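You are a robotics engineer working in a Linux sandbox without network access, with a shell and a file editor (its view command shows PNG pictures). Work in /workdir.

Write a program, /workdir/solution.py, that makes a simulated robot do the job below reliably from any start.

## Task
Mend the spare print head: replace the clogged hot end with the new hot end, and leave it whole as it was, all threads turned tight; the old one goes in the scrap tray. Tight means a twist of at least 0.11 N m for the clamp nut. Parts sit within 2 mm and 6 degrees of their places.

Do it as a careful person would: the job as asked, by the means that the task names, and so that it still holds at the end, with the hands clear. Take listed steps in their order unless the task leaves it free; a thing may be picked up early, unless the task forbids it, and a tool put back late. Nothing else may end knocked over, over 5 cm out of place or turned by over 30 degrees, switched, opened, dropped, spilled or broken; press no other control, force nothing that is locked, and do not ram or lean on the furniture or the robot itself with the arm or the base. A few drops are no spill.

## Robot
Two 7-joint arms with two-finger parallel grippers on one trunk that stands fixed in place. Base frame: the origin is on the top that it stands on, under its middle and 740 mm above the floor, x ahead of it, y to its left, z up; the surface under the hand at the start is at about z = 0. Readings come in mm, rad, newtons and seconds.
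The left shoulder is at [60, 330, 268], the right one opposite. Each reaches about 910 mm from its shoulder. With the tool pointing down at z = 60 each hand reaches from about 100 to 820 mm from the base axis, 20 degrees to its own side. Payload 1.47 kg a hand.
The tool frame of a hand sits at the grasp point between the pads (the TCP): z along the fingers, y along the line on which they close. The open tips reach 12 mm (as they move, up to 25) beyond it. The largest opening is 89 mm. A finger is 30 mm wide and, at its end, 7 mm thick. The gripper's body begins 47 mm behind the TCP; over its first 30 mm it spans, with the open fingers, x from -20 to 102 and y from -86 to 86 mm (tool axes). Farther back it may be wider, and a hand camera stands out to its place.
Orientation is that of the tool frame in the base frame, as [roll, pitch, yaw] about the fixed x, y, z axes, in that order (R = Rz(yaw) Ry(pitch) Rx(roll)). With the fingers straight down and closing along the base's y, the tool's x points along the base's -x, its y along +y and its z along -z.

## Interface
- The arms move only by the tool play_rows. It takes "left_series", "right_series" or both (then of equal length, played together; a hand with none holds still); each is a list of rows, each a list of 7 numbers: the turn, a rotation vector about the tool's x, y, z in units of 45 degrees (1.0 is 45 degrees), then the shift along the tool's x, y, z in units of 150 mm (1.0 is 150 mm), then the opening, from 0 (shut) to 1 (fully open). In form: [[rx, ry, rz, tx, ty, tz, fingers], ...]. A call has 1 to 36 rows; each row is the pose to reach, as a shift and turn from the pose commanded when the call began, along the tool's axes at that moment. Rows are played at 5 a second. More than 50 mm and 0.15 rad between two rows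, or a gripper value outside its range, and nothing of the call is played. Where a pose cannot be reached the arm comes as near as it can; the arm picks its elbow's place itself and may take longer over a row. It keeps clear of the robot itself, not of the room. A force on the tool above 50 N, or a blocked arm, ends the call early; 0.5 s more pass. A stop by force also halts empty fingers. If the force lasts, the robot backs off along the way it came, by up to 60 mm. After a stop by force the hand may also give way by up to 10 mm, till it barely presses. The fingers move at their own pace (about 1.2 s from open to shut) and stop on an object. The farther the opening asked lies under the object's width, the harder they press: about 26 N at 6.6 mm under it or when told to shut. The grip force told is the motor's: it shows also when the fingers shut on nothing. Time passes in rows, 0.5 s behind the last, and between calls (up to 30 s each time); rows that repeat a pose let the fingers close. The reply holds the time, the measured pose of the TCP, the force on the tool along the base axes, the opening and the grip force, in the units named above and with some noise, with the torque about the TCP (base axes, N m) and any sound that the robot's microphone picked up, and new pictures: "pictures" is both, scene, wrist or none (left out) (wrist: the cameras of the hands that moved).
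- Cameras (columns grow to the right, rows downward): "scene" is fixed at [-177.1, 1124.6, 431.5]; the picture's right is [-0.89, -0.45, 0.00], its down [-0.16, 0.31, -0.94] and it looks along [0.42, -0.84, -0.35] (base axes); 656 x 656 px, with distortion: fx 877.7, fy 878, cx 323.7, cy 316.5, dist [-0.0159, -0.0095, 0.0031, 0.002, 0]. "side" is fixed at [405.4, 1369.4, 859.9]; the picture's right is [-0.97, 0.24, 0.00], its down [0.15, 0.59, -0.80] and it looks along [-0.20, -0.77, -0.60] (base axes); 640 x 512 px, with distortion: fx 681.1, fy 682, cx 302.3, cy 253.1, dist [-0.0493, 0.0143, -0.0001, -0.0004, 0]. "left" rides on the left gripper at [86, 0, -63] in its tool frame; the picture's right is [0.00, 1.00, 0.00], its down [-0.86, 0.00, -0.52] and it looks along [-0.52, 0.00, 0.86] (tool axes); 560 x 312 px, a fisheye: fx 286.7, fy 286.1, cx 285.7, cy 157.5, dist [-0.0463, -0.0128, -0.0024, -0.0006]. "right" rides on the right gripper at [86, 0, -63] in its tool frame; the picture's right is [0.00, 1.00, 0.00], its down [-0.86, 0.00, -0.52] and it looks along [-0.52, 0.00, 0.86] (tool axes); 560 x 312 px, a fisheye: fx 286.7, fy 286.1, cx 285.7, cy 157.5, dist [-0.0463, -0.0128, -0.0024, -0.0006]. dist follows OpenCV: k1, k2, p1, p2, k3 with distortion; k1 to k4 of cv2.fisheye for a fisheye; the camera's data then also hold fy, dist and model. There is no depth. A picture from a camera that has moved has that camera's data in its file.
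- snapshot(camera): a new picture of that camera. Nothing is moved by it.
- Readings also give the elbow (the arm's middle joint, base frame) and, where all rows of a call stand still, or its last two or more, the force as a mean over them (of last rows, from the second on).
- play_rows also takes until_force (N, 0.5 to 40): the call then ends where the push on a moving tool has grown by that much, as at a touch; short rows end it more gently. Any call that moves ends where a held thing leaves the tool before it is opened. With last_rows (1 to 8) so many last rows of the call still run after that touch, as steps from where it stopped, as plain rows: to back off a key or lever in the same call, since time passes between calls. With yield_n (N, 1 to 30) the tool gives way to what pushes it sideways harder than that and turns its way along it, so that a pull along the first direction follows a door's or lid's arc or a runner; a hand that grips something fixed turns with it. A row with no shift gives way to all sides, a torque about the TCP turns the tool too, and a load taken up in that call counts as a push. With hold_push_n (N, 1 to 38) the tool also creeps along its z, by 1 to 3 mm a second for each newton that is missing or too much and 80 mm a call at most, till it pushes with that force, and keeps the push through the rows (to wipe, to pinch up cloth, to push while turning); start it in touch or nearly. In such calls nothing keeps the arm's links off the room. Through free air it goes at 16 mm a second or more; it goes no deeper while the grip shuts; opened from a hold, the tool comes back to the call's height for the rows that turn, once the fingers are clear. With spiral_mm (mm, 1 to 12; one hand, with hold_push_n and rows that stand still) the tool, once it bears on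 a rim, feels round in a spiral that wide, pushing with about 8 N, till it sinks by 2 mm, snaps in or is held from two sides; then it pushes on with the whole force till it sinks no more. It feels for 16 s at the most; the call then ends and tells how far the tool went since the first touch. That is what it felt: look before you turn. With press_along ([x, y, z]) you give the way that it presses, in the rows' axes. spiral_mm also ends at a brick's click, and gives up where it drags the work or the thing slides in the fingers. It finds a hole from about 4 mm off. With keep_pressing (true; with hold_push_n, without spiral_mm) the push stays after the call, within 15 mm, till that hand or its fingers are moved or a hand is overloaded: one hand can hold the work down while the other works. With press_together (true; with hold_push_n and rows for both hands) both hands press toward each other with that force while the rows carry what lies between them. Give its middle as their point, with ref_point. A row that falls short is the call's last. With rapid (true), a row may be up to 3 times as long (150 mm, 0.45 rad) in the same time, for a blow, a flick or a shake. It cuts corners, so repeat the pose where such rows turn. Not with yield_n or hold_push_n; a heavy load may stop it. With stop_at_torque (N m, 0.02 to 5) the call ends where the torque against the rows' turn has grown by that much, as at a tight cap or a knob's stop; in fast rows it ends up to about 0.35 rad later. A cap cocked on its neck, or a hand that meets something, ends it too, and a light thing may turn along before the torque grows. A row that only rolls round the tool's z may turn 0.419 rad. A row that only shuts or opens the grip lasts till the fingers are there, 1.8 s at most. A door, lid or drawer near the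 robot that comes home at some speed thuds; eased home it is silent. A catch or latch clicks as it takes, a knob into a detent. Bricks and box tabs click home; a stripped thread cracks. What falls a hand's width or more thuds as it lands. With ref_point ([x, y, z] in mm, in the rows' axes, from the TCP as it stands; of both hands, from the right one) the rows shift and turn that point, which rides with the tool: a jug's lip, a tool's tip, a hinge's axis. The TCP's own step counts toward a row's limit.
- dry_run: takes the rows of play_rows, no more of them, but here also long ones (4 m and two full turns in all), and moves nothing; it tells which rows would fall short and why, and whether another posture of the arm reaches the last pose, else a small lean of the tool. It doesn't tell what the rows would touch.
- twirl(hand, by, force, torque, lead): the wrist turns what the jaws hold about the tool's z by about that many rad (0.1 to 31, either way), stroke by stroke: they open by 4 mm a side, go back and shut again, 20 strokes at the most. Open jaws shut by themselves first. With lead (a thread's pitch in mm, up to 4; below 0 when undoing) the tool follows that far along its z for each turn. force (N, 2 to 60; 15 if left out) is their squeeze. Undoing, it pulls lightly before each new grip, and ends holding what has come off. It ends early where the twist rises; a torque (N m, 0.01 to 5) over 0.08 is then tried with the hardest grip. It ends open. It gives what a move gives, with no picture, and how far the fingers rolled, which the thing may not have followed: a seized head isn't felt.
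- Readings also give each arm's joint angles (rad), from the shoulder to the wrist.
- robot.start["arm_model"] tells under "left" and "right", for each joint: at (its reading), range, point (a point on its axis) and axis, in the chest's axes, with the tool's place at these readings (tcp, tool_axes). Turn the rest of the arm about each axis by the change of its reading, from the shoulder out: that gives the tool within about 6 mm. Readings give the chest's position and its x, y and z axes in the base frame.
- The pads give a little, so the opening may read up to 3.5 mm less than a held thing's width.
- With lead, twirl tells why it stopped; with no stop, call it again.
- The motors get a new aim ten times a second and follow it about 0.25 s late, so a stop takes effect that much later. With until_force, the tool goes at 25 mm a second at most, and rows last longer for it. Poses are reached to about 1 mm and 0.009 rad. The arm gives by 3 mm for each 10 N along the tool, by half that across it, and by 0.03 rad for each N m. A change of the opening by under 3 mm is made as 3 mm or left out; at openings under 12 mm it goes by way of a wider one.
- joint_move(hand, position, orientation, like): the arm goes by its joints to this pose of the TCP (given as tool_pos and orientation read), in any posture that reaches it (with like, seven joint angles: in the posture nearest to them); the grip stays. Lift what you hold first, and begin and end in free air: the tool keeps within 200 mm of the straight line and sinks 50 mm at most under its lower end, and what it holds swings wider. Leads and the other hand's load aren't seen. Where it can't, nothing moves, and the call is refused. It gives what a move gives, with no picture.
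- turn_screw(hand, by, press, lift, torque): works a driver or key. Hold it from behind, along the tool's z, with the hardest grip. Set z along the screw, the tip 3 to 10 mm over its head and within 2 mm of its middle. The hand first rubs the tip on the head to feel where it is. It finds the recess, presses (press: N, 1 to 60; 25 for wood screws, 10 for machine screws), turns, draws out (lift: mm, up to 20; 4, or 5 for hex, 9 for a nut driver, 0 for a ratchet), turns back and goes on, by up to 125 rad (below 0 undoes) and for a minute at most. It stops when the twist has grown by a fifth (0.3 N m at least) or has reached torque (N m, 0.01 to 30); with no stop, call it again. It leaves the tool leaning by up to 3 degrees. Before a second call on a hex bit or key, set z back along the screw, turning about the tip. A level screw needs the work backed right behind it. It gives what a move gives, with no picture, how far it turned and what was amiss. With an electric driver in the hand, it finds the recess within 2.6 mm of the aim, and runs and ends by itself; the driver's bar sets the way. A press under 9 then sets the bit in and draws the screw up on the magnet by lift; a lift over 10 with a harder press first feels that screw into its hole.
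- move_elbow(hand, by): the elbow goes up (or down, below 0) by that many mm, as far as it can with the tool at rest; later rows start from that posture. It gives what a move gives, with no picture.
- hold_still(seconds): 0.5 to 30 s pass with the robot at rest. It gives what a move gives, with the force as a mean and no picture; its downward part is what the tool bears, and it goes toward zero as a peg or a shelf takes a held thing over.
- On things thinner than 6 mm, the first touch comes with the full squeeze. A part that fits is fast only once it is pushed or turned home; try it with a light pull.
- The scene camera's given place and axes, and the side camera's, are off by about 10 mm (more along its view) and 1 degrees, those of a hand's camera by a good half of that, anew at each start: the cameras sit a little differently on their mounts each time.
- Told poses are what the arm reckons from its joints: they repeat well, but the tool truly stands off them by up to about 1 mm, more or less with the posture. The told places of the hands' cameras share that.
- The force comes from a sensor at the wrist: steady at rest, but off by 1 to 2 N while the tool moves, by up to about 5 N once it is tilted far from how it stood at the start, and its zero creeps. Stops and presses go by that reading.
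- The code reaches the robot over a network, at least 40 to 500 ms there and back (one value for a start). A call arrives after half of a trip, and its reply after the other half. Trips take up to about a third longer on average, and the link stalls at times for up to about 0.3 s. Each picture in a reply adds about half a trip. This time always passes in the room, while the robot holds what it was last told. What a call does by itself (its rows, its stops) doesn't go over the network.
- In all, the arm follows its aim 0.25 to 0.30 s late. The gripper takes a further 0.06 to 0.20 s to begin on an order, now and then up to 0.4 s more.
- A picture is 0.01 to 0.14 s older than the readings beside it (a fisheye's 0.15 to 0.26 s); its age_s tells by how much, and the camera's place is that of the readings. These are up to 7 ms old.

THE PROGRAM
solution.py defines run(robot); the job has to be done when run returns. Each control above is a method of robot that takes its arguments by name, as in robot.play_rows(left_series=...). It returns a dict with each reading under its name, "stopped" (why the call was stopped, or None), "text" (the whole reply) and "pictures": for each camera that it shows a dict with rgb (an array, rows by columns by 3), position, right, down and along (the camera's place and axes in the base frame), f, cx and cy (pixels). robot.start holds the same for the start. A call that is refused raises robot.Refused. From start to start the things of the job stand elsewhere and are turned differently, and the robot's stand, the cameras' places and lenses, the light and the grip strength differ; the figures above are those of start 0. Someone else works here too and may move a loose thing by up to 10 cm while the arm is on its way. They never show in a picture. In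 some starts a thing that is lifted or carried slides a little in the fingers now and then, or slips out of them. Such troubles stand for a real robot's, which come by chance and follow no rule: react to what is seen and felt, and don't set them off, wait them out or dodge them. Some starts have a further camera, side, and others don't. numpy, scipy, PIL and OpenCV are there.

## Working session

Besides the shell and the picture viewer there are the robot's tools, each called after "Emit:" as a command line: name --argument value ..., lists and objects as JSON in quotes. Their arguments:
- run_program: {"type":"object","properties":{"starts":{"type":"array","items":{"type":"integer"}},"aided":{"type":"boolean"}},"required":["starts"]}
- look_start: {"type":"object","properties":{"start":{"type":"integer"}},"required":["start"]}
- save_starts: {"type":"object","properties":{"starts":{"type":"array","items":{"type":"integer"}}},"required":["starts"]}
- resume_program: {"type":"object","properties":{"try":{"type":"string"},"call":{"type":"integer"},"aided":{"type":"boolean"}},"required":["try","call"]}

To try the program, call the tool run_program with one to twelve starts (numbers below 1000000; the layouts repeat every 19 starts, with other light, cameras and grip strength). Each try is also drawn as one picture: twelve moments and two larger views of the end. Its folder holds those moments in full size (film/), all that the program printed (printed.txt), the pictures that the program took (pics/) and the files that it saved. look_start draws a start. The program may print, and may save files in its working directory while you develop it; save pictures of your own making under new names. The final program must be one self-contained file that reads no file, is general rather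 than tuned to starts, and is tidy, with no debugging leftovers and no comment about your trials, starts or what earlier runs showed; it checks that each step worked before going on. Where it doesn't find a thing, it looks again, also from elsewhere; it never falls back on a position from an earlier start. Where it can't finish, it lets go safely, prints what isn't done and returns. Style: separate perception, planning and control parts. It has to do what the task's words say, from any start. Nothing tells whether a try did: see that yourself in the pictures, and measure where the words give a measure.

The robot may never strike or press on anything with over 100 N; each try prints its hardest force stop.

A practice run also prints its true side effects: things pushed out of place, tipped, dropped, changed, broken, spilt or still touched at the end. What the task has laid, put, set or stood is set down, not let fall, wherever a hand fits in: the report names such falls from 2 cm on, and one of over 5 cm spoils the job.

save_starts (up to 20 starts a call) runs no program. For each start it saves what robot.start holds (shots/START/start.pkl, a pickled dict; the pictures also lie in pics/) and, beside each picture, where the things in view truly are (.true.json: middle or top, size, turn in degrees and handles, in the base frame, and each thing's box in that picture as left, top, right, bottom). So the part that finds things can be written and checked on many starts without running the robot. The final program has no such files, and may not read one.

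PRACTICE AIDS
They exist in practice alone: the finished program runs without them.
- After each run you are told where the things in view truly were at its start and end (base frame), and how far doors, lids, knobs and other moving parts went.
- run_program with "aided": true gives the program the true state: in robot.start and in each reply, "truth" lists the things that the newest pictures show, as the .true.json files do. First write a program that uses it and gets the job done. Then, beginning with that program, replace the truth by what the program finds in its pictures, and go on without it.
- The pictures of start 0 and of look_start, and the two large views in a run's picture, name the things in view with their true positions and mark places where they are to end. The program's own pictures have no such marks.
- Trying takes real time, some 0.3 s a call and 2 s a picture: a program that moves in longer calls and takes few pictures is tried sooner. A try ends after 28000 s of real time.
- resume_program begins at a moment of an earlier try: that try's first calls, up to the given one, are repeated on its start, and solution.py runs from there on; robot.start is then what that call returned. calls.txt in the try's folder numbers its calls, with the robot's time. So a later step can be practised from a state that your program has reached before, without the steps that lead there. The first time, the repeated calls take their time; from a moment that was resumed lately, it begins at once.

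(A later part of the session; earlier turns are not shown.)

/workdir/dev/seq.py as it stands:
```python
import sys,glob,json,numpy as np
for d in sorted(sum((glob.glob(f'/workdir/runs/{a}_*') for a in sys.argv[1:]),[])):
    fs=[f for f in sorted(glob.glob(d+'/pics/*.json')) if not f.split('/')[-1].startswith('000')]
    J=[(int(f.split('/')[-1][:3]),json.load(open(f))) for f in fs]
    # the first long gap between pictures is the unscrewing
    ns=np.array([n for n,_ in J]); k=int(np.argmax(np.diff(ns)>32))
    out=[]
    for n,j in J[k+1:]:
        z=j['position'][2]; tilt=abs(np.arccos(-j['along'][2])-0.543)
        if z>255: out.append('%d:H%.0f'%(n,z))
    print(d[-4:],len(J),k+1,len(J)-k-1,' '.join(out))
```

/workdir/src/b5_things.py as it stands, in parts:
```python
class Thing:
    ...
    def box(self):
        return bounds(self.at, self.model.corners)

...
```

Emit:
run_program --starts '[2301,2302,2303,2304,2305,2306,2307,2308,2309,2310,2311,2312]' --aided false

```text
start 2301: the program ran to its end; ended at 903 s after 478 calls; force stops 0; side effects: none; picture: runs/043_start2301/film.png
truly, at the start (base frame, mm): new hot end middle [362.0, -245.0, 11.0], turned 88.0 degrees; fan shroud middle [112.0, -143.0, 50.0], turned -45.0 degrees; clamp nut middle [139.0, -135.0, 70.0], turned -45.0 degrees; clogged hot end middle [99.0, -156.0, 44.0], turned -45.0 degrees; scrap top [2.0, -187.0, 4.0], turned -92.0 degrees; leaflet middle [353.0, -9.0, 133.0], turned -46.0 degrees; axle pin middle [333.0, -487.0, 7.0], turned -125.0 degrees; axle pin middle [376.0, -529.0, 7.0], turned -130.0 degrees; axle pin middle [418.0, -572.0, 7.0], turned -135.0 degrees; ball bearing middle [451.0, -395.0, 15.0], turned 45.0 degrees; ball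 bearing middle [479.0, -423.0, 15.0], turned 45.0 degrees; ball bearing middle [427.0, -371.0, 16.0], turned -45.0 degrees; ball bearing middle [507.0, -452.0, 15.0], turned 45.0 degrees; turntable base middle [558.0, -615.0, 30.0], turned -45.0 degrees
truly, at the end (base frame, mm): new hot end middle [99.0, -156.0, 44.0], turned -45.0 degrees; fan shroud middle [112.0, -142.0, 50.0], turned -45.0 degrees; clamp nut middle [139.0, -135.0, 70.0], turned 9.0 degrees; clogged hot end middle [6.0, -189.0, 15.0], turned -32.0 degrees; scrap top [2.0, -187.0, 4.0], turned -92.0 degrees; scrap tray middle [2.0, -187.0, 13.0], turned -92.0 degrees; leaflet middle [353.0, -9.0, 133.0], turned -46.0 degrees; ball bearing middle [427.0, -371.0, 16.0], turned -45.0 degrees

start 2302: the program ran to its end; ended at 1082 s after 505 calls; force stops 0; side effects: none; picture: runs/043_start2302/film.png
truly, at the start (base frame, mm): new hot end middle [305.0, 193.0, 11.0], turned -97.0 degrees; fan shroud middle [228.0, 370.0, 50.0], turned -90.0 degrees; clamp nut middle [253.0, 356.0, 70.0], turned -90.0 degrees; clogged hot end middle [209.0, 370.0, 44.0], turned -90.0 degrees; scrap top [230.0, 570.0, 4.0], turned -87.0 degrees; ball bearing middle [290.0, -14.0, 16.0], turned -90.0 degrees; ball bearing middle [289.0, -48.0, 15.0], turned 0.0 degrees; ball bearing middle [289.0, -88.0, 15.0], turned 0.0 degrees; ball bearing middle [289.0, -128.0, 15.0], turned 0.0 degrees; leaflet middle [479.0, -280.0, 133.0], turned -90.0 degrees; scrap tray middle [230.0, 570.0, 13.0], turned -87.0 degrees
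truly, at the end (base frame, mm): new hot end middle [210.0, 370.0, 44.0], turned -90.0 degrees; fan shroud middle [228.0, 370.0, 50.0], turned -90.0 degrees; clamp nut middle [253.0, 356.0, 70.0], turned 56.0 degrees; clogged hot end middle [226.0, 570.0, 15.0], turned 3.0 degrees; scrap top [230.0, 570.0, 4.0], turned -87.0 degrees; leaflet middle [491.0, 418.0, 133.0], turned -92.0 degrees; scrap tray middle [230.0, 570.0, 13.0], turned -87.0 degrees; ball bearing middle [290.0, -14.0, 16.0], turned -90.0 degrees; ball bearing middle [289.0, -48.0, 15.0], turned 0.0 degrees; leaflet middle [479.0, -280.0, 133.0], turned -90.0 degrees; platter middle [260.0, -480.0, 11.0], turned -90.0 degrees; axle pin middle [141.0, -30.0, 7.0], turned -170.0 degrees

start 2303: the program ran to its end; ended at 862 s after 423 calls; force stops 0; side effects: none; picture: runs/043_start2303/film.png
truly, at the start (base frame, mm): new hot end middle [235.0, 264.0, 11.0], turned 48.0 degrees; fan shroud middle [228.0, 370.0, 50.0], turned -90.0 degrees; clamp nut middle [253.0, 356.0, 70.0], turned -90.0 degrees; clogged hot end middle [209.0, 370.0, 44.0], turned -90.0 degrees; scrap top [230.0, 570.0, 4.0], turned -87.0 degrees; ball bearing middle [290.0, -14.0, 16.0], turned -90.0 degrees; ball bearing middle [289.0, -48.0, 15.0], turned 0.0 degrees; ball bearing middle [289.0, -88.0, 15.0], turned 0.0 degrees; ball bearing middle [289.0, -128.0, 15.0], turned 0.0 degrees; leaflet middle [479.0, -280.0, 133.0], turned -90.0 degrees; axle pin middle [141.0, -30.0, 7.0], turned -170.0 degrees; axle pin middle [141.0, -90.0, 7.0], turned -175.0 degrees; scrap tray middle [230.0, 570.0, 13.0], turned -87.0 degrees; axle pin middle [142.0, -150.0, 7.0], turned -180.0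 degrees
truly, at the end (base frame, mm): new hot end middle [210.0, 370.0, 44.0], turned -90.0 degrees; fan shroud middle [228.0, 370.0, 50.0], turned -90.0 degrees; clamp nut middle [253.0, 356.0, 70.0], turned 51.0 degrees; clogged hot end middle [230.0, 569.0, 15.0], turned 3.0 degrees; scrap top [230.0, 570.0, 4.0], turned -87.0 degrees; leaflet middle [413.0, 430.0, 133.0], turned -85.0 degrees; scrap tray middle [230.0, 570.0, 13.0], turned -87.0 degrees; ball bearing middle [290.0, -14.0, 16.0], turned -90.0 degrees; platter middle [260.0, -480.0, 11.0], turned -90.0 degrees; leaflet middle [479.0, -280.0, 133.0], turned -90.0 degrees; ball bearing middle [289.0, -48.0, 15.0], turned 0.0 degrees; axle pin middle [141.0, -30.0, 7.0], turned -170.0 degrees

start 2304: the program ran to its end; ended at 810 s after 398 calls; force stops 0; side effects: none; picture: runs/043_start2304/film.png
truly, at the start (base frame, mm): new hot end middle [133.0, 208.0, 11.0], turned -176.0 degrees; fan shroud middle [228.0, 270.0, 50.0], turned -90.0 degrees; clamp nut middle [253.0, 256.0, 70.0], turned -90.0 degrees; clogged hot end middle [209.0, 270.0, 44.0], turned -90.0 degrees; scrap top [230.0, 470.0, 4.0], turned -87.0 degrees; leaflet middle [494.0, 332.0, 133.0], turned -94.0 degrees; ball bearing middle [290.0, -114.0, 16.0], turned -90.0 degrees; ball bearing middle [289.0, -148.0, 15.0], turned 0.0 degrees; ball bearing middle [289.0, -188.0, 15.0], turned 0.0 degrees; scrap tray middle [230.0, 470.0, 13.0], turned -87.0 degrees; ball bearing middle [289.0, -228.0, 15.0], turned 0.0 degrees; leaflet middle [479.0, -380.0, 133.0], turned -90.0 degrees; axle pin middle [141.0, -130.0, 7.0], turned -170.0 degrees
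truly, at the end (base frame, mm): new hot end middle [210.0, 270.0, 44.0], turned -90.0 degrees; fan shroud middle [228.0, 270.0, 50.0], turned -90.0 degrees; clamp nut middle [253.0, 256.0, 70.0], turned 5.0 degrees; clogged hot end middle [229.0, 469.0, 15.0], turned 3.0 degrees; leaflet middle [494.0, 332.0, 133.0], turned -94.0 degrees; scrap tray middle [230.0, 470.0, 13.0], turned -87.0 degrees; ball bearing middle [290.0, -114.0, 16.0], turned -90.0 degrees; ball bearing middle [289.0, -148.0, 15.0], turned 0.0 degrees; axle pin middle [141.0, -130.0, 7.0], turned -170.0 degrees; platter middle [260.0, -580.0, 11.0], turned -90.0 degrees; ball bearing middle [289.0, -188.0, 15.0], turned 0.0 degrees

start 2305: the program ran to its end; ended at 1030 s after 581 calls; force stops 0; side effects: none; picture: runs/043_start2305/film.png
truly, at the start (base frame, mm): new hot end middle [307.0, -278.0, 11.0], turned 18.0 degrees; fan shroud middle [112.0, -72.0, 50.0], turned -45.0 degrees; clamp nut middle [139.0, -64.0, 70.0], turned -45.0 degrees; clogged hot end middle [99.0, -85.0, 44.0], turned -45.0 degrees; scrap top [35.0, -155.0, 4.0], turned 53.0 degrees; leaflet middle [340.0, 17.0, 133.0], turned -49.0 degrees; axle pin middle [376.0, -459.0, 7.0], turned -130.0 degrees; axle pin middle [333.0, -416.0, 7.0], turned -125.0 degrees; axle pin middle [418.0, -501.0, 7.0], turned -135.0 degrees; ball bearing middle [479.0, -353.0, 15.0], turned 45.0 degrees; ball bearing middle [451.0, -324.0, 15.0], turned 45.0 degrees; ball bearing middle [507.0, -381.0, 15.0], turned 45.0 degrees; ball bearing middle [427.0, -300.0, 16.0], turned -45.0 degrees; turntable base middle [558.0, -545.0, 30.0], turned -45.0 degrees; leaflet middle [749.0, -355.0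, 133.0], turned -45.0 degrees
truly, at the end (base frame, mm): new hot end middle [99.0, -85.0, 44.0], turned 135.0 degrees; fan shroud middle [112.0, -72.0, 50.0], turned -45.0 degrees; clamp nut middle [139.0, -64.0, 70.0], turned 58.0 degrees; clogged hot end middle [48.0, -147.0, 15.0], turned 143.0 degrees; scrap top [35.0, -155.0, 4.0], turned 53.0 degrees; leaflet middle [340.0, 17.0, 133.0], turned -49.0 degrees; scrap tray middle [35.0, -155.0, 13.0], turned 53.0 degrees; ball bearing middle [427.0, -300.0, 16.0], turned -45.0 degrees; ball bearing middle [451.0, -324.0, 15.0], turned 45.0 degrees; axle pin middle [333.0, -416.0, 7.0], turned -125.0 degrees; ball bearing middle [479.0, -353.0, 15.0], turned 45.0 degrees

start 2306: the program ran to its end; ended at 1004 s after 436 calls; force stops 0; side effects: none; picture: runs/043_start2306/film.png
truly, at the start (base frame, mm): new hot end middle [40.0, 95.0, 11.0], turned 95.0 degrees; fan shroud middle [122.0, 80.0, 50.0], turned 90.0 degrees; clamp nut middle [97.0, 94.0, 70.0], turned 90.0 degrees; clogged hot end middle [141.0, 80.0, 44.0], turned 90.0 degrees; scrap top [120.0, -120.0, 4.0], turned 93.0 degrees; axle pin middle [209.0, 480.0, 7.0], turned 10.0 degrees; axle pin middle [209.0, 540.0, 7.0], turned 5.0 degrees; axle pin middle [209.0, 600.0, 7.0], turned 0.0 degrees; scrap tray middle [120.0, -120.0, 13.0], turned 93.0 degrees; ball bearing middle [60.0, 464.0, 16.0], turned 90.0 degrees; ball bearing middle [61.0, 498.0, 15.0], turned 180.0 degrees; ball bearing middle [61.0, 538.0, 15.0], turned 180.0 degrees
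truly, at the end (base frame, mm): new hot end middle [141.0, 80.0, 44.0], turned 90.0 degrees; fan shroud middle [122.0, 80.0, 50.0], turned 90.0 degrees; clamp nut middle [97.0, 94.0, 70.0], turned 6.0 degrees; clogged hot end middle [115.0, -106.0, 15.0], turned -177.0 degrees; scrap top [120.0, -120.0, 4.0], turned 93.0 degrees; scrap tray middle [120.0, -120.0, 13.0], turned 93.0 degrees; leaflet middle [-159.0, 147.0, 133.0], turned 91.0 degrees

start 2307: the program ran to its end; ended at 824 s after 432 calls; force stops 0; side effects: none; picture: runs/043_start2307/film.png
truly, at the start (base frame, mm): new hot end middle [332.0, 197.0, 11.0], turned -133.0 degrees; fan shroud middle [228.0, 270.0, 50.0], turned -90.0 degrees; clamp nut middle [253.0, 256.0, 70.0], turned -90.0 degrees; clogged hot end middle [209.0, 270.0, 44.0], turned -90.0 degrees; scrap top [230.0, 470.0, 4.0], turned -87.0 degrees; scrap tray middle [230.0, 470.0, 13.0], turned -87.0 degrees; leaflet middle [507.0, 354.0, 133.0], turned -88.0 degrees; ball bearing middle [290.0, -114.0, 16.0], turned -90.0 degrees; ball bearing middle [289.0, -148.0, 15.0], turned 0.0 degrees; ball bearing middle [289.0, -188.0, 15.0], turned 0.0 degrees; ball bearing middle [289.0, -228.0, 15.0], turned 0.0 degrees; axle pin middle [141.0, -130.0, 7.0], turned -170.0 degrees
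truly, at the end (base frame, mm): new hot end middle [210.0, 270.0, 44.0], turned -90.0 degrees; fan shroud middle [228.0, 270.0, 50.0], turned -91.0 degrees; clamp nut middle [253.0, 256.0, 70.0], turned 62.0 degrees; clogged hot end middle [229.0, 470.0, 15.0], turned 3.0 degrees; scrap top [230.0, 470.0, 4.0], turned -87.0 degrees; leaflet middle [507.0, 354.0, 133.0], turned -88.0 degrees; scrap tray middle [230.0, 470.0, 13.0], turned -87.0 degrees; ball bearing middle [290.0, -114.0, 16.0], turned -90.0 degrees; ball bearing middle [289.0, -148.0, 15.0], turned 0.0 degrees; axle pin middle [141.0, -130.0, 7.0], turned -170.0 degrees; platter middle [260.0, -580.0, 11.0], turned -90.0 degrees; ball bearing middle [289.0, -188.0, 15.0], turned 0.0 degrees

start 2308: the program ran to its end; ended at 971 s after 435 calls; force stops 0; side effects: none; picture: runs/043_start2308/film.png
truly, at the start (base frame, mm): new hot end middle [117.0, 197.0, 11.0], turned 85.0 degrees; fan shroud middle [228.0, 170.0, 50.0], turned -90.0 degrees; clamp nut middle [253.0, 156.0, 70.0], turned -90.0 degrees; clogged hot end middle [209.0, 170.0, 44.0], turned -90.0 degrees; scrap top [230.0, 370.0, 4.0], turned -87.0 degrees; leaflet middle [453.0, 274.0, 133.0], turned -75.0 degrees; scrap tray middle [230.0, 370.0, 13.0], turned -87.0 degrees; ball bearing middle [290.0, -214.0, 16.0], turned -90.0 degrees; ball bearing middle [289.0, -248.0, 15.0], turned 0.0 degrees
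truly, at the end (base frame, mm): new hot end middle [210.0, 170.0, 44.0], turned -90.0 degrees; fan shroud middle [228.0, 170.0, 50.0], turned -90.0 degrees; clamp nut middle [253.0, 156.0, 70.0], turned 45.0 degrees; clogged hot end middle [234.0, 370.0, 15.0], turned 3.0 degrees; scrap top [230.0, 370.0, 4.0], turned -87.0 degrees; leaflet middle [453.0, 274.0, 133.0], turned -75.0 degrees; scrap tray middle [230.0, 370.0, 13.0], turned -87.0 degrees; ball bearing middle [290.0, -214.0, 16.0], turned -90.0 degrees; ball bearing middle [289.0, -248.0, 15.0], turned 0.0 degrees; axle pin middle [141.0, -230.0, 7.0], turned -170.0 degrees; platter middle [260.0, -680.0, 11.0], turned -90.0 degrees; ball bearing middle [289.0, -288.0, 15.0], turned 0.0 degrees; leaflet middle [479.0, -480.0, 133.0], turned -90.0 degrees

start 2309: the program ran to its end; ended at 827 s after 427 calls; force stops 0; side effects: none; picture: runs/043_start2309/film.png
truly, at the start (base frame, mm): new hot end middle [338.0, 214.0, 11.0], turned 96.0 degrees; fan shroud middle [228.0, 270.0, 50.0], turned -90.0 degrees; clamp nut middle [253.0, 256.0, 70.0], turned -90.0 degrees; clogged hot end middle [209.0, 270.0, 44.0], turned -90.0 degrees; scrap top [133.0, 184.0, 4.0], turned -102.0 degrees; leaflet middle [505.0, 291.0, 133.0], turned -89.0 degrees; ball bearing middle [290.0, -114.0, 16.0], turned -90.0 degrees; ball bearing middle [289.0, -148.0, 15.0], turned 0.0 degrees; ball bearing middle [289.0, -188.0, 15.0], turned 0.0 degrees; scrap tray middle [133.0, 184.0, 13.0], turned -102.0 degrees; ball bearing middle [289.0, -228.0, 15.0], turned 0.0 degrees; axle pin middle [141.0, -130.0, 7.0], turned -170.0 degrees
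truly, at the end (base frame, mm): new hot end middle [210.0, 270.0, 44.0], turned -90.0 degrees; fan shroud middle [228.0, 270.0, 50.0], turned -90.0 degrees; clamp nut middle [253.0, 256.0, 70.0], turned -47.0 degrees; clogged hot end middle [135.0, 184.0, 15.0], turned 168.0 degrees; scrap top [133.0, 184.0, 4.0], turned -102.0 degrees; scrap tray middle [133.0, 184.0, 13.0], turned -102.0 degrees; leaflet middle [505.0, 291.0, 133.0], turned -89.0 degrees; leaflet middle [479.0, -380.0, 133.0], turned -90.0 degrees; ball bearing middle [290.0, -114.0, 16.0], turned -90.0 degrees; axle pin middle [141.0, -130.0, 7.0], turned -170.0 degrees; ball bearing middle [289.0, -148.0, 15.0], turned 0.0 degrees; platter middle [260.0, -580.0, 11.0], turned -90.0 degrees; turntable base middle [210.0, -380.0, 30.0], turned -90.0 degrees; axle pin middle [141.0, -190.0, 7.0], turned -175.0 degrees; ball bearing middle [289.0, -188.0, 15.0], turned 0.0 degrees

start 2310: the program ran to its end; ended at 863 s after 444 calls; force stops 0; side effects: none; picture: runs/043_start2310/film.png
truly, at the start (base frame, mm): new hot end middle [238.0, 272.0, 11.0], turned -47.0 degrees; fan shroud middle [228.0, 370.0, 50.0], turned -90.0 degrees; clamp nut middle [253.0, 356.0, 70.0], turned -90.0 degrees; clogged hot end middle [209.0, 370.0, 44.0], turned -90.0 degrees; scrap top [230.0, 570.0, 4.0], turned -87.0 degrees; ball bearing middle [290.0, -14.0, 16.0], turned -90.0 degrees; ball bearing middle [289.0, -48.0, 15.0], turned 0.0 degrees; ball bearing middle [289.0, -88.0, 15.0], turned 0.0 degrees; ball bearing middle [289.0, -128.0, 15.0], turned 0.0 degrees; scrap tray middle [230.0, 570.0, 13.0], turned -87.0 degrees; leaflet middle [479.0, -280.0, 133.0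], turned -90.0 degrees; axle pin middle [141.0, -30.0, 7.0], turned -170.0 degrees; axle pin middle [141.0, -90.0, 7.0], turned -175.0 degrees; leaflet middle [403.0, 442.0, 133.0], turned -90.0 degrees
truly, at the end (base frame, mm): new hot end middle [209.0, 370.0, 44.0], turned -90.0 degrees; fan shroud middle [228.0, 370.0, 50.0], turned -90.0 degrees; clamp nut middle [253.0, 356.0, 70.0], turned -7.0 degrees; clogged hot end middle [229.0, 569.0, 15.0], turned 3.0 degrees; scrap top [230.0, 570.0, 4.0], turned -87.0 degrees; leaflet middle [403.0, 442.0, 133.0], turned -90.0 degrees; scrap tray middle [230.0, 570.0, 13.0], turned -87.0 degrees; ball bearing middle [290.0, -14.0, 16.0], turned -90.0 degrees; axle pin middle [141.0, -30.0, 7.0], turned -170.0 degrees; ball bearing middle [289.0, -48.0, 15.0], turned 0.0 degrees; platter middle [260.0, -480.0, 11.0], turned -90.0 degrees; leaflet middle [479.0, -280.0, 133.0], turned -90.0 degrees; ball bearing middle [289.0, -88.0, 15.0], turned 0.0 degrees; axle pin middle [141.0, -90.0, 7.0], turned -175.0 degrees

start 2311: the program ran to its end; ended at 860 s after 421 calls; force stops 0; side effects: none; picture: runs/043_start2311/film.png
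truly, at the start (base frame, mm): new hot end middle [18.0, 179.0, 11.0], turned 64.0 degrees; fan shroud middle [228.0, 370.0, 50.0], turned -90.0 degrees; clamp nut middle [253.0, 356.0, 70.0], turned -90.0 degrees; clogged hot end middle [209.0, 370.0, 44.0], turned -90.0 degrees; scrap top [230.0, 570.0, 4.0], turned -87.0 degrees; ball bearing middle [290.0, -14.0, 16.0], turned -90.0 degrees; ball bearing middle [289.0, -48.0, 15.0], turned 0.0 degrees; ball bearing middle [289.0, -88.0, 15.0], turned 0.0 degrees; scrap tray middle [230.0, 570.0, 13.0], turned -87.0 degrees; ball bearing middle [289.0, -128.0, 15.0], turned 0.0 degrees; leaflet middle [479.0, -280.0, 133.0], turned -90.0 degrees
truly, at the end (base frame, mm): new hot end middle [209.0, 370.0, 44.0], turned -90.0 degrees; fan shroud middle [228.0, 370.0, 50.0], turned -90.0 degrees; clamp nut middle [253.0, 356.0, 70.0], turned -61.0 degrees; clogged hot end middle [226.0, 570.0, 15.0], turned 3.0 degrees; scrap top [230.0, 570.0, 4.0], turned -87.0 degrees; leaflet middle [441.0, 419.0, 133.0], turned -79.0 degrees; scrap tray middle [230.0, 570.0, 13.0], turned -87.0 degrees; ball bearing middle [290.0, -14.0, 16.0], turned -90.0 degrees; axle pin middle [141.0, -30.0, 7.0], turned -170.0 degrees; ball bearing middle [289.0, -48.0, 15.0], turned 0.0 degrees; platter middle [260.0, -480.0, 11.0], turned -90.0 degrees; leaflet middle [479.0, -280.0, 133.0], turned -90.0 degrees; ball bearing middle [289.0, -88.0, 15.0], turned 0.0 degrees; axle pin middle [141.0, -90.0, 7.0], turned -175.0 degrees

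start 2312: the program ran to its end; ended at 1025 s after 492 calls; force stops 0; side effects: none; picture: runs/043_start2312/film.png
truly, at the start (base frame, mm): new hot end middle [274.0, 343.0, 11.0], turned 47.0 degrees; fan shroud middle [228.0, 270.0, 50.0], turned -90.0 degrees; clamp nut middle [253.0, 256.0, 70.0], turned -90.0 degrees; clogged hot end middle [209.0, 270.0, 44.0], turned -90.0 degrees; scrap top [230.0, 470.0, 4.0], turned -87.0 degrees; leaflet middle [467.0, 298.0, 133.0], turned -81.0 degrees; scrap tray middle [230.0, 470.0, 13.0], turned -87.0 degrees; ball bearing middle [290.0, -114.0, 16.0], turned -90.0 degrees; ball bearing middle [289.0, -148.0, 15.0], turned 0.0 degrees; ball bearing middle [289.0, -188.0, 15.0], turned 0.0 degrees
truly, at the end (base frame, mm): new hot end middle [209.0, 270.0, 44.0], turned -90.0 degrees; fan shroud middle [228.0, 269.0, 50.0], turned -90.0 degrees; clamp nut middle [253.0, 256.0, 70.0], turned 50.0 degrees; clogged hot end middle [235.0, 470.0, 15.0], turned 4.0 degrees; scrap top [230.0, 470.0, 4.0], turned -87.0 degrees; leaflet middle [467.0, 298.0, 133.0], turned -81.0 degrees; scrap tray middle [230.0, 470.0, 13.0], turned -87.0 degrees; ball bearing middle [290.0, -114.0, 16.0], turned -90.0 degrees; leaflet middle [479.0, -380.0, 133.0], turned -90.0 degrees; ball bearing middle [289.0, -148.0, 15.0], turned 0.0 degrees; axle pin middle [141.0, -130.0, 7.0], turned -170.0 degrees; platter middle [260.0, -580.0, 11.0], turned -90.0 degrees; ball bearing middle [289.0, -188.0, 15.0], turned 0.0 degrees; turntable base middle [210.0, -380.0, 30.0], turned -90.0 degrees
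```

```bash
cd /workdir; cmp solution.py dev/final_040.py && echo same; for d in runs/043_*; do echo -n "$(wc -c < $d/printed.txt) "; done; echo; python3 dev/seq.py 043; sed -n 60,121p src/b1_model.py; ls runs/043_start2305/pics | grep png | tr '\n' ' '
```

```text
same
0 0 0 0 0 0 0 0 0 0 0 0 
2301 42 17 25 
2302 53 18 35 234:H325 286:H326
2303 43 18 25 
2304 45 18 27 
2305 65 17 48 
2306 45 17 28 
2307 43 18 25 
2308 43 18 25 
2309 43 18 25 
2310 43 18 25 
2311 43 18 25 
2312 55 18 37 263:H325 272:H268 279:H268 288:H268 294:H298
            enter, leave = np.where(slope < 0, cut, 0).max(1), np.where(slope > 0, cut, np.inf).min(1)
            hidden |= enter + 0.25 * millimetre < np.minimum(leave, 1 - 0.5 * millimetre)
        return hidden

    def draw(self, picture, at):
        """The thing as a picture would show it: the corner of a window, and each paint's pixels in it."""
        outlines = [picture.pixels(apply(at, solid.corners)) for solid in self.solids]
        corner = np.vstack(outlines).min(0).astype(int) - 6
        canvas = np.zeros((np.vstack(outlines).max(0).astype(int) + 8 - corner)[::-1], np.uint8)
        paints = sorted({solid.paint for solid in self.solids})
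        tops = np.array([solid.corners[:, 2].max() for solid in self.solids])
        for i in np.argsort(-abs(tops - (inv(at) @ picture.eye)[2, 3]), kind='stable'):
            outline = cv2.convexHull(((outlines[i] - corner) * 16).astype(np.int32))
            cv2.fillConvexPoly(canvas, outline, 1 + paints.index(self.solids[i].paint), shift=4)
        return corner, {paint: canvas == 1 + k for k, paint in enumerate(paints)}

    def visible_edges(self, eye):
        """Indices of the edge points on outlines and sharp creases that eye can see."""
        facing = np.einsum('nfi,ni->nf', self.edges[:, 2:], eye - self.edges[:, 0]) > 0
        sharp = (self.edges[:, 2] * self.edges[:, 3]).sum(-1) < 0.5
        drawn = np.flatnonzero((facing[:, 0] != facing[:, 1]) | (facing[:, 0] & sharp))
        return drawn[~self.hides(eye, self.edges[drawn, 0])]


@functools.cache
def fingers(opening, slack):
    """The two fingers and their knuckles in the tool frame."""
    tip, half = tip_reach(opening), opening / 2
    return Model([block((-15 - slack, 15 + slack), (side * (half - slack), side * (half + thick + slack)),
                        (-70, end + slack), 'black')
                  for side in (1, -1) for thick, end in ((7, tip), (15, tip - 10), (32, tip - 40))])


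def joined(*placed):
    """One model from models at their poses."""
    return Model([Solid(apply(at, solid.corners), solid.paint) for model, at in placed for solid in model.solids])


# The head's frame lies on the bench under the fork, with x toward the two posts.
CARRIAGE = Model([block((-34.8, 32.8), (-32.9, 32.9), (28, 30.9), 'black', 4)]
                 + [lathe(2, [(30.9, 10), (55.8, 10)], 'metal', (23, y)) for y in (-14, 14)]
                 + [block((-2.8, 2.8), (6.2 * s, 12 * s), (30.9, 46), 'metal') for s in (-1, 1)])
NUT = Model([lathe(2, [(0, 10.2), (13.2, 10.2)], 'red'), lathe(2, [(13.2, 20.8), (22, 20.8)], 'red'),
             lathe(2, [(22, 5.4), (22.1, 5.4)], 'hole')])
SHROUD = Model([block((-35, 31.1), (-22, 22), (24.9, 28), 'blue'), block((-34, 6), (-20, 20), (28, 37.4), 'black', 3),
                lathe(2, [(37.4, 14.3), (37.6, 14.3)], 'metal', (-14, 0))]
               + [block((-35, 8.2), (20 * s, 22 * s), (0.5, 24.9), 'blue') for s in (-1, 1)]
               + [lathe(2, [(28, 6), (28.1, 6)], 'hole', (23, y)) for y in (-14, 14)])
HEAT_SINK = Model([lathe(0, [(a, d), (b, d)], 'metal') for a, b, d in
                   ((-12.3, 12.6, 21.7), (14.2, 17.9, 15.6), (17.9, 24, 11.7), (24, 27.9, 15.6))]
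                  + [lathe(0, [(27.9, 8.3), (33.5, 8.3)], 'blue')])
HEATER = Model([block((-27.3, -15.5), (-9.9, 9.9), (-7.9, 7.9), 'metal')])
HOT_END = joined((HEAT_SINK, shift()), (HEATER, shift()))
NUT_SEAT, SHROUD_SEAT, HOT_END_SEAT = shift(23, -14, 59), shift(z=31), shift(-20.4, 0, 44)
HEAD = joined((CARRIAGE, shift()), (HOT_END, HOT_END_SEAT), (SHROUD, SHROUD_SEAT), (NUT, NUT_SEAT))
TRAY = Model([block((-65, 65), (-50, 50), (0, 25), 'red', 8)])
# A leaflet's frame lies at the middle of its foot, with x toward its back.
LEAN = turn(np.radians(30), 1)
LEAFLET_FACE = Model([Solid(apply(LEAN, block((0, 1), (-210, 210), (0, 306), '').corners), 'metal')])
LEAFLET = Model(LEAFLET_FACE.solids + [block((0, 190), (-210, 210), (0, 1), 'metal')])


000_left.png 000_right.png 000_scene.png 000_side.png 016_right.png 020_right.png 025_right.png 031_right.png 046_left.png 049_left.png 055_left.png 068_right.png 075_right.png 089_right.png 095_right.png 098_right.png 106_right.png 116_right.png 120_right.png 130_right.png 133_right.png 213_right.png 219_right.png 232_right.png 235_right.png 246_right.png 253_right.png 260_right.png 264_right.png 291_right.png 298_right.png 312_right.png 315_right.png 319_right.png 322_right.png 342_right.png 345_right.png 352_right.png 356_right.png 359_right.png 367_right.png 372_right.png 375_right.png 383_right.png 387_right.png 390_right.png 399_right.png 403_right.png 406_right.png 414_right.png 418_right.png 422_right.png 430_right.png 434_right.png 437_right.png 446_right.png 450_right.png 453_right.png 461_right.png 468_right.png 471_right.png 482_right.png 485_right.png 493_right.png 500_right.png 503_right.png 514_right.png 517_right.png 634_right.png 
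```

```bash
cd /workdir; python3 - <<'EOF'
import cv2,numpy as np
ims=[]
for n in (235,298,312,315,319,322,342,345,352,367,383,399,414,430,446,461):
    im=cv2.imread(f'runs/043_start2305/pics/{n:03d}_right.png')[40:300,150:420]
    im=cv2.resize((255*(im/255.)**.7).astype(np.uint8),None,fx=1.5,fy=1.5,interpolation=cv2.INTER_CUBIC); cv2.putText(im,str(n),(5,20),0,.6,(0,255,255),2); ims.append(im)
cv2.imwrite('v/a.png',np.vstack([np.hstack(ims[k:k+4]) for k in range(0,16,4)]))
EOF
```

```text
(no output)
```

View /workdir/v/a.png

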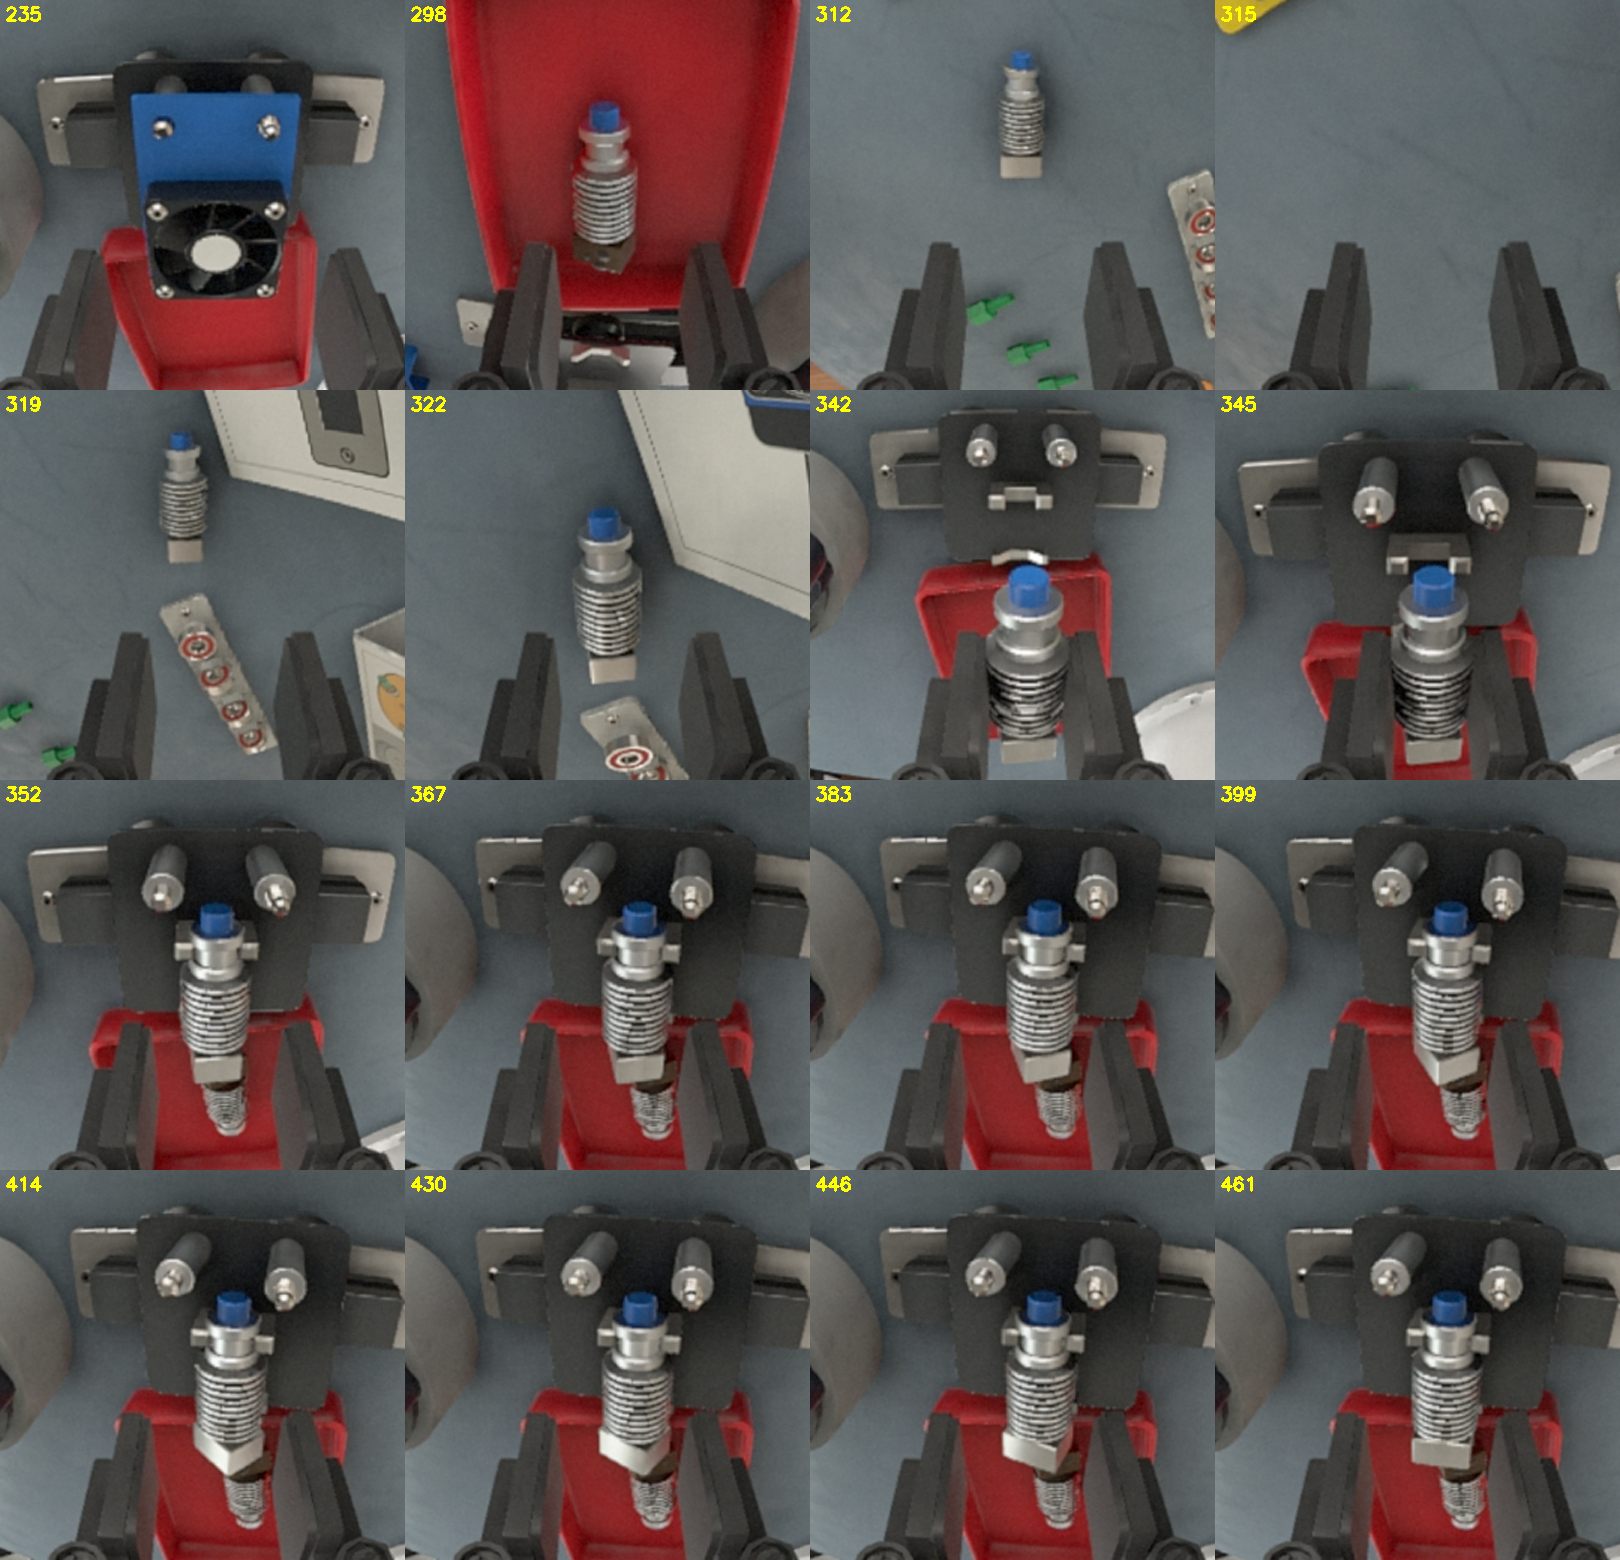

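```bash
cd /workdir; ls runs/040_start1108/pics | grep png | tail -16 | tr '\n' ' '; python3 - <<'EOF'
import cv2,numpy as np,glob
def crop(f,box,s):
    im=cv2.imread(f)[box[1]:box[3],box[0]:box[2]]
    im=cv2.resize((255*(im/255.)**.7).astype(np.uint8),None,fx=s,fy=s,interpolation=cv2.INTER_CUBIC); cv2.putText(im,f.split('start')[1][:4]+' '+f[-13:-10],(5,20),0,.6,(0,255,255),2); return im
A=sorted(glob.glob('runs/040_start1108/pics/*_right.png'))
fs=['runs/043_start2305/pics/264_right.png','runs/043_start2305/pics/461_right.png',A[-12],A[-11]]
cv2.imwrite('v/a.png',np.hstack([crop(f,(235,100,345,300),3.6) for f in fs]))
EOF
ls shots/2/pics 2>/dev/null | head -20; python3 - <<'EOF'
import json,glob
f=glob.glob('/workdir/shots/2/**/*right.true.json',recursive=True)[0]
d=json.load(open(f)); d=d if isinstance(d,list) else next(v for v in d.values() if isinstance(v,list))
for t in d:
    if 'hot' in str(t.get('name')): print(t)
EOF
```

```text
303_right.png 316_right.png 319_right.png 339_right.png 342_right.png 348_right.png 356_right.png 359_right.png 369_right.png 373_right.png 379_right.png 385_right.png 388_right.png 401_right.png 404_right.png 522_right.png 000_left.json
000_left.png
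000_left.true.json
000_right.json
000_right.png
000_right.true.json
000_scene.json
000_scene.png
000_scene.true.json
000_side.json
000_side.png
000_side.true.json
{'name': 'new hot end', 'centre': [362.0, -245.0, 11.0], 'size': [22.0, 67.0, 22.0], 'yaw': 88.0, 'tilt': 0, 'foot_top_z': [0.0, 22.0], 'box': [381, 50, 404, 94]}
{'name': 'clogged hot end', 'centre': [99.0, -156.0, 44.0], 'size': [22.0, 67.0, 22.0], 'yaw': -45.0, 'tilt': 0, 'foot_top_z': [33.0, 55.0], 'box': [431, -91, 462, -66]}
```

View /workdir/v/a.png

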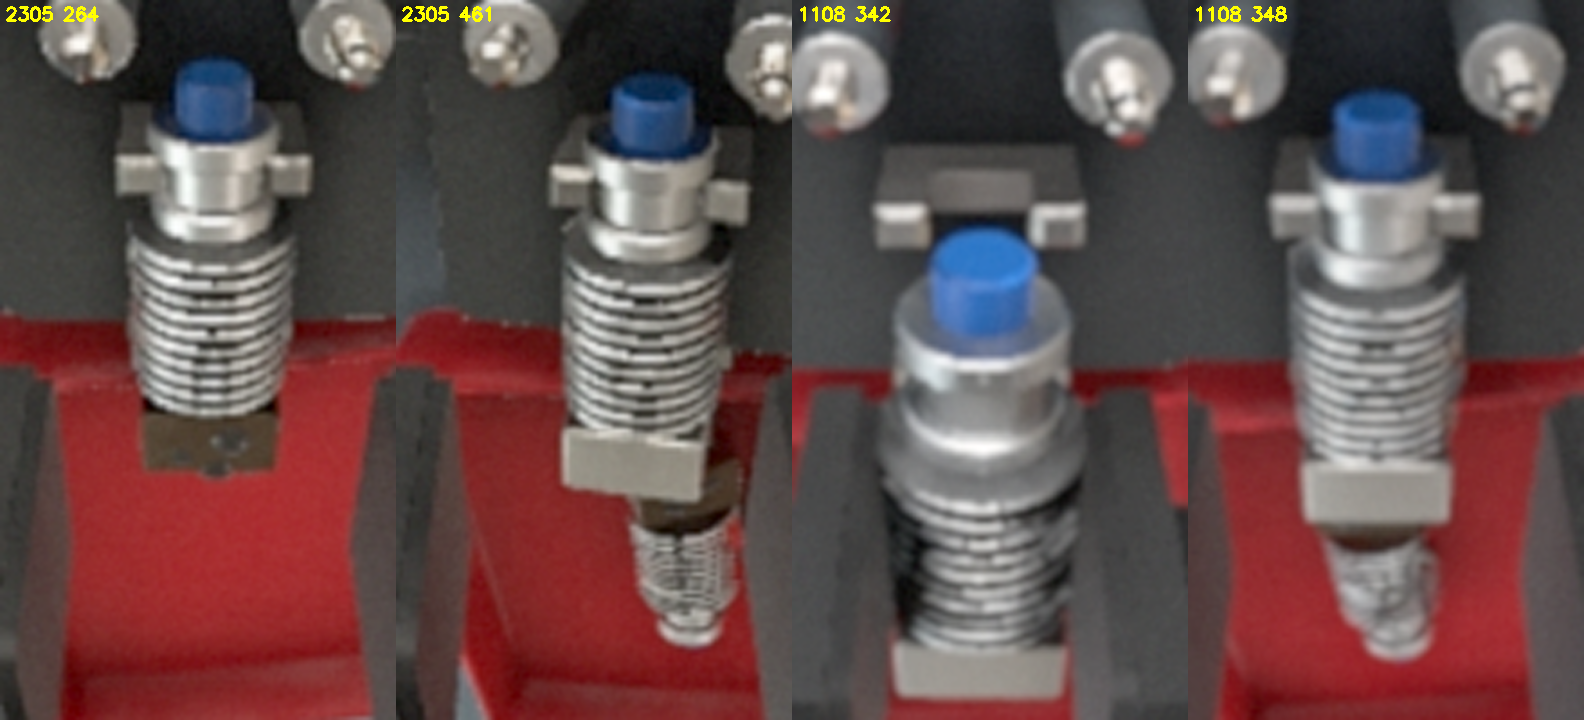

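```bash
cd /workdir; python3 - <<'EOF'
import glob,cv2,numpy as np
rows=[]
for s,n in (('2302',234),('2302',286),('2312',263)):
    fs=[f for f in sorted(glob.glob(f'runs/043_start{s}/pics/*.png')) if not f.split('/')[-1].startswith('000')]
    ns=[int(f.split('/')[-1][:3]) for f in fs]; k=ns.index(n); ims=[]
    for f,m in list(zip(fs,ns))[k-2:k+2]:
        im=cv2.imread(f); im=cv2.resize((255*(im/255.)**.75).astype(np.uint8),None,fx=.75,fy=.75,interpolation=cv2.INTER_AREA); cv2.putText(im,f'{s} {m}',(5,20),0,.6,(0,255,255),2); ims.append(im)
    rows.append(np.hstack(ims))
cv2.imwrite('v/a.png',np.vstack(rows))
EOF
```

```text
(no output)
```

View /workdir/v/a.png

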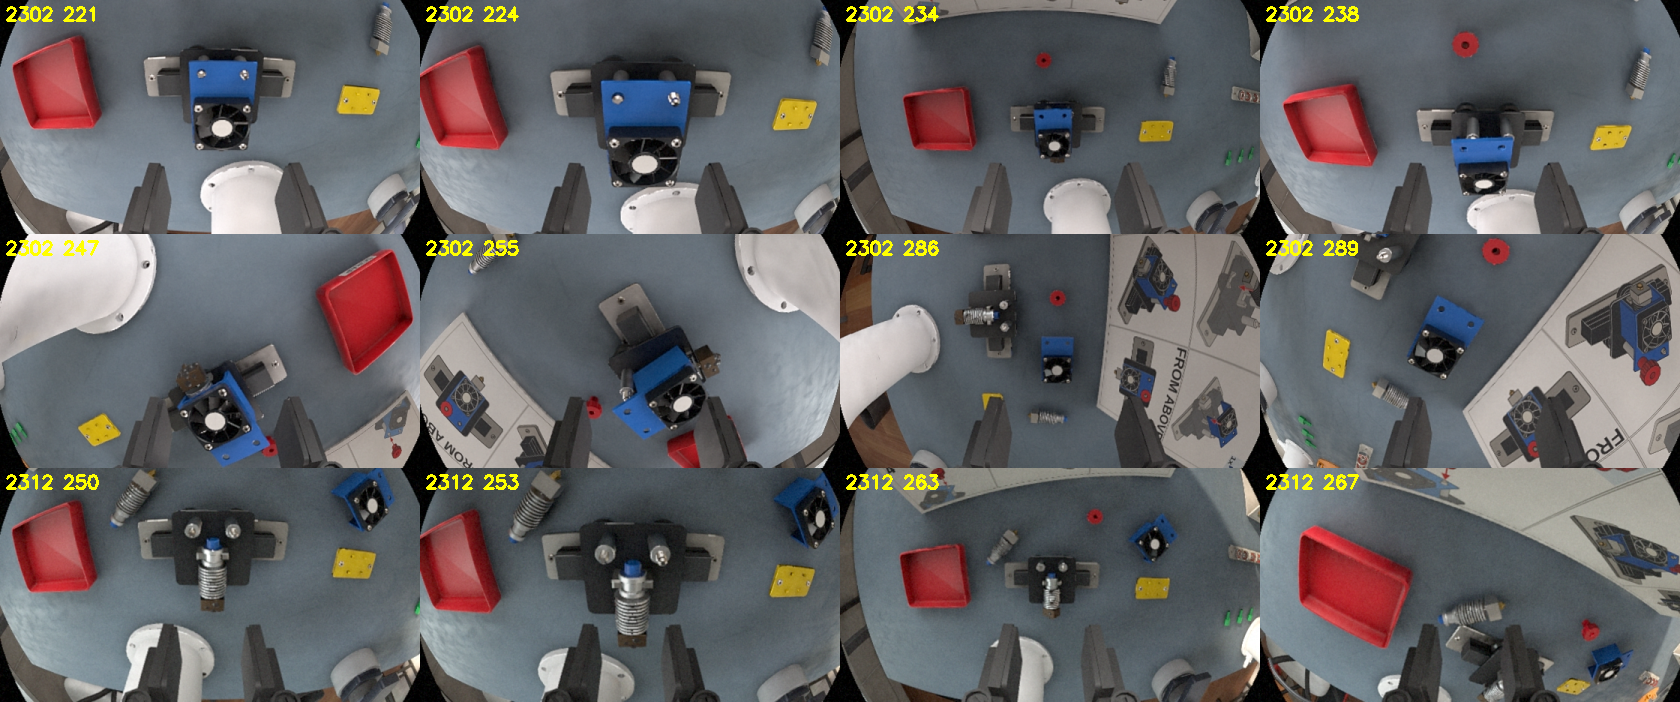

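```bash
cd /workdir; cmp solution.py runs/043_start2312/solution.py && cmp solution.py runs/040_start1100/solution.py && echo "identical to tested"; grep -nE "^(import|from) " solution.py; grep -nE "open\(|pickle|truth|imwrite|print\(|_LOG|TODO" solution.py; head -14 solution.py
```

```text
identical to tested
7:import collections
8:import contextlib
9:import functools
10:import itertools
12:import cv2
13:import numpy as np
14:from scipy import ndimage
15:from scipy.sparse import csgraph, csr_matrix
16:from scipy.spatial import ConvexHull, cKDTree
17:from scipy.spatial.transform import Rotation
1974:        print(f'The heater block of the {part.name} may not be square.')
2087:        print(f'Stopped: {reason}. Not done: ' + '; '.join(name for name, _ in steps) + '.')
"""Replace the clogged hot end of the spare print head.

Lengths are in mm, angles in rad, poses are 4 x 4 matrices in the base frame.
PERCEPTION finds the things in the hand cameras' pictures, PLANNING chooses
postures, routes and places, CONTROL moves the arms and does the job.
"""
import collections
import contextlib
import functools
import itertools

import cv2
import numpy as np
from scipy import ndimage
```

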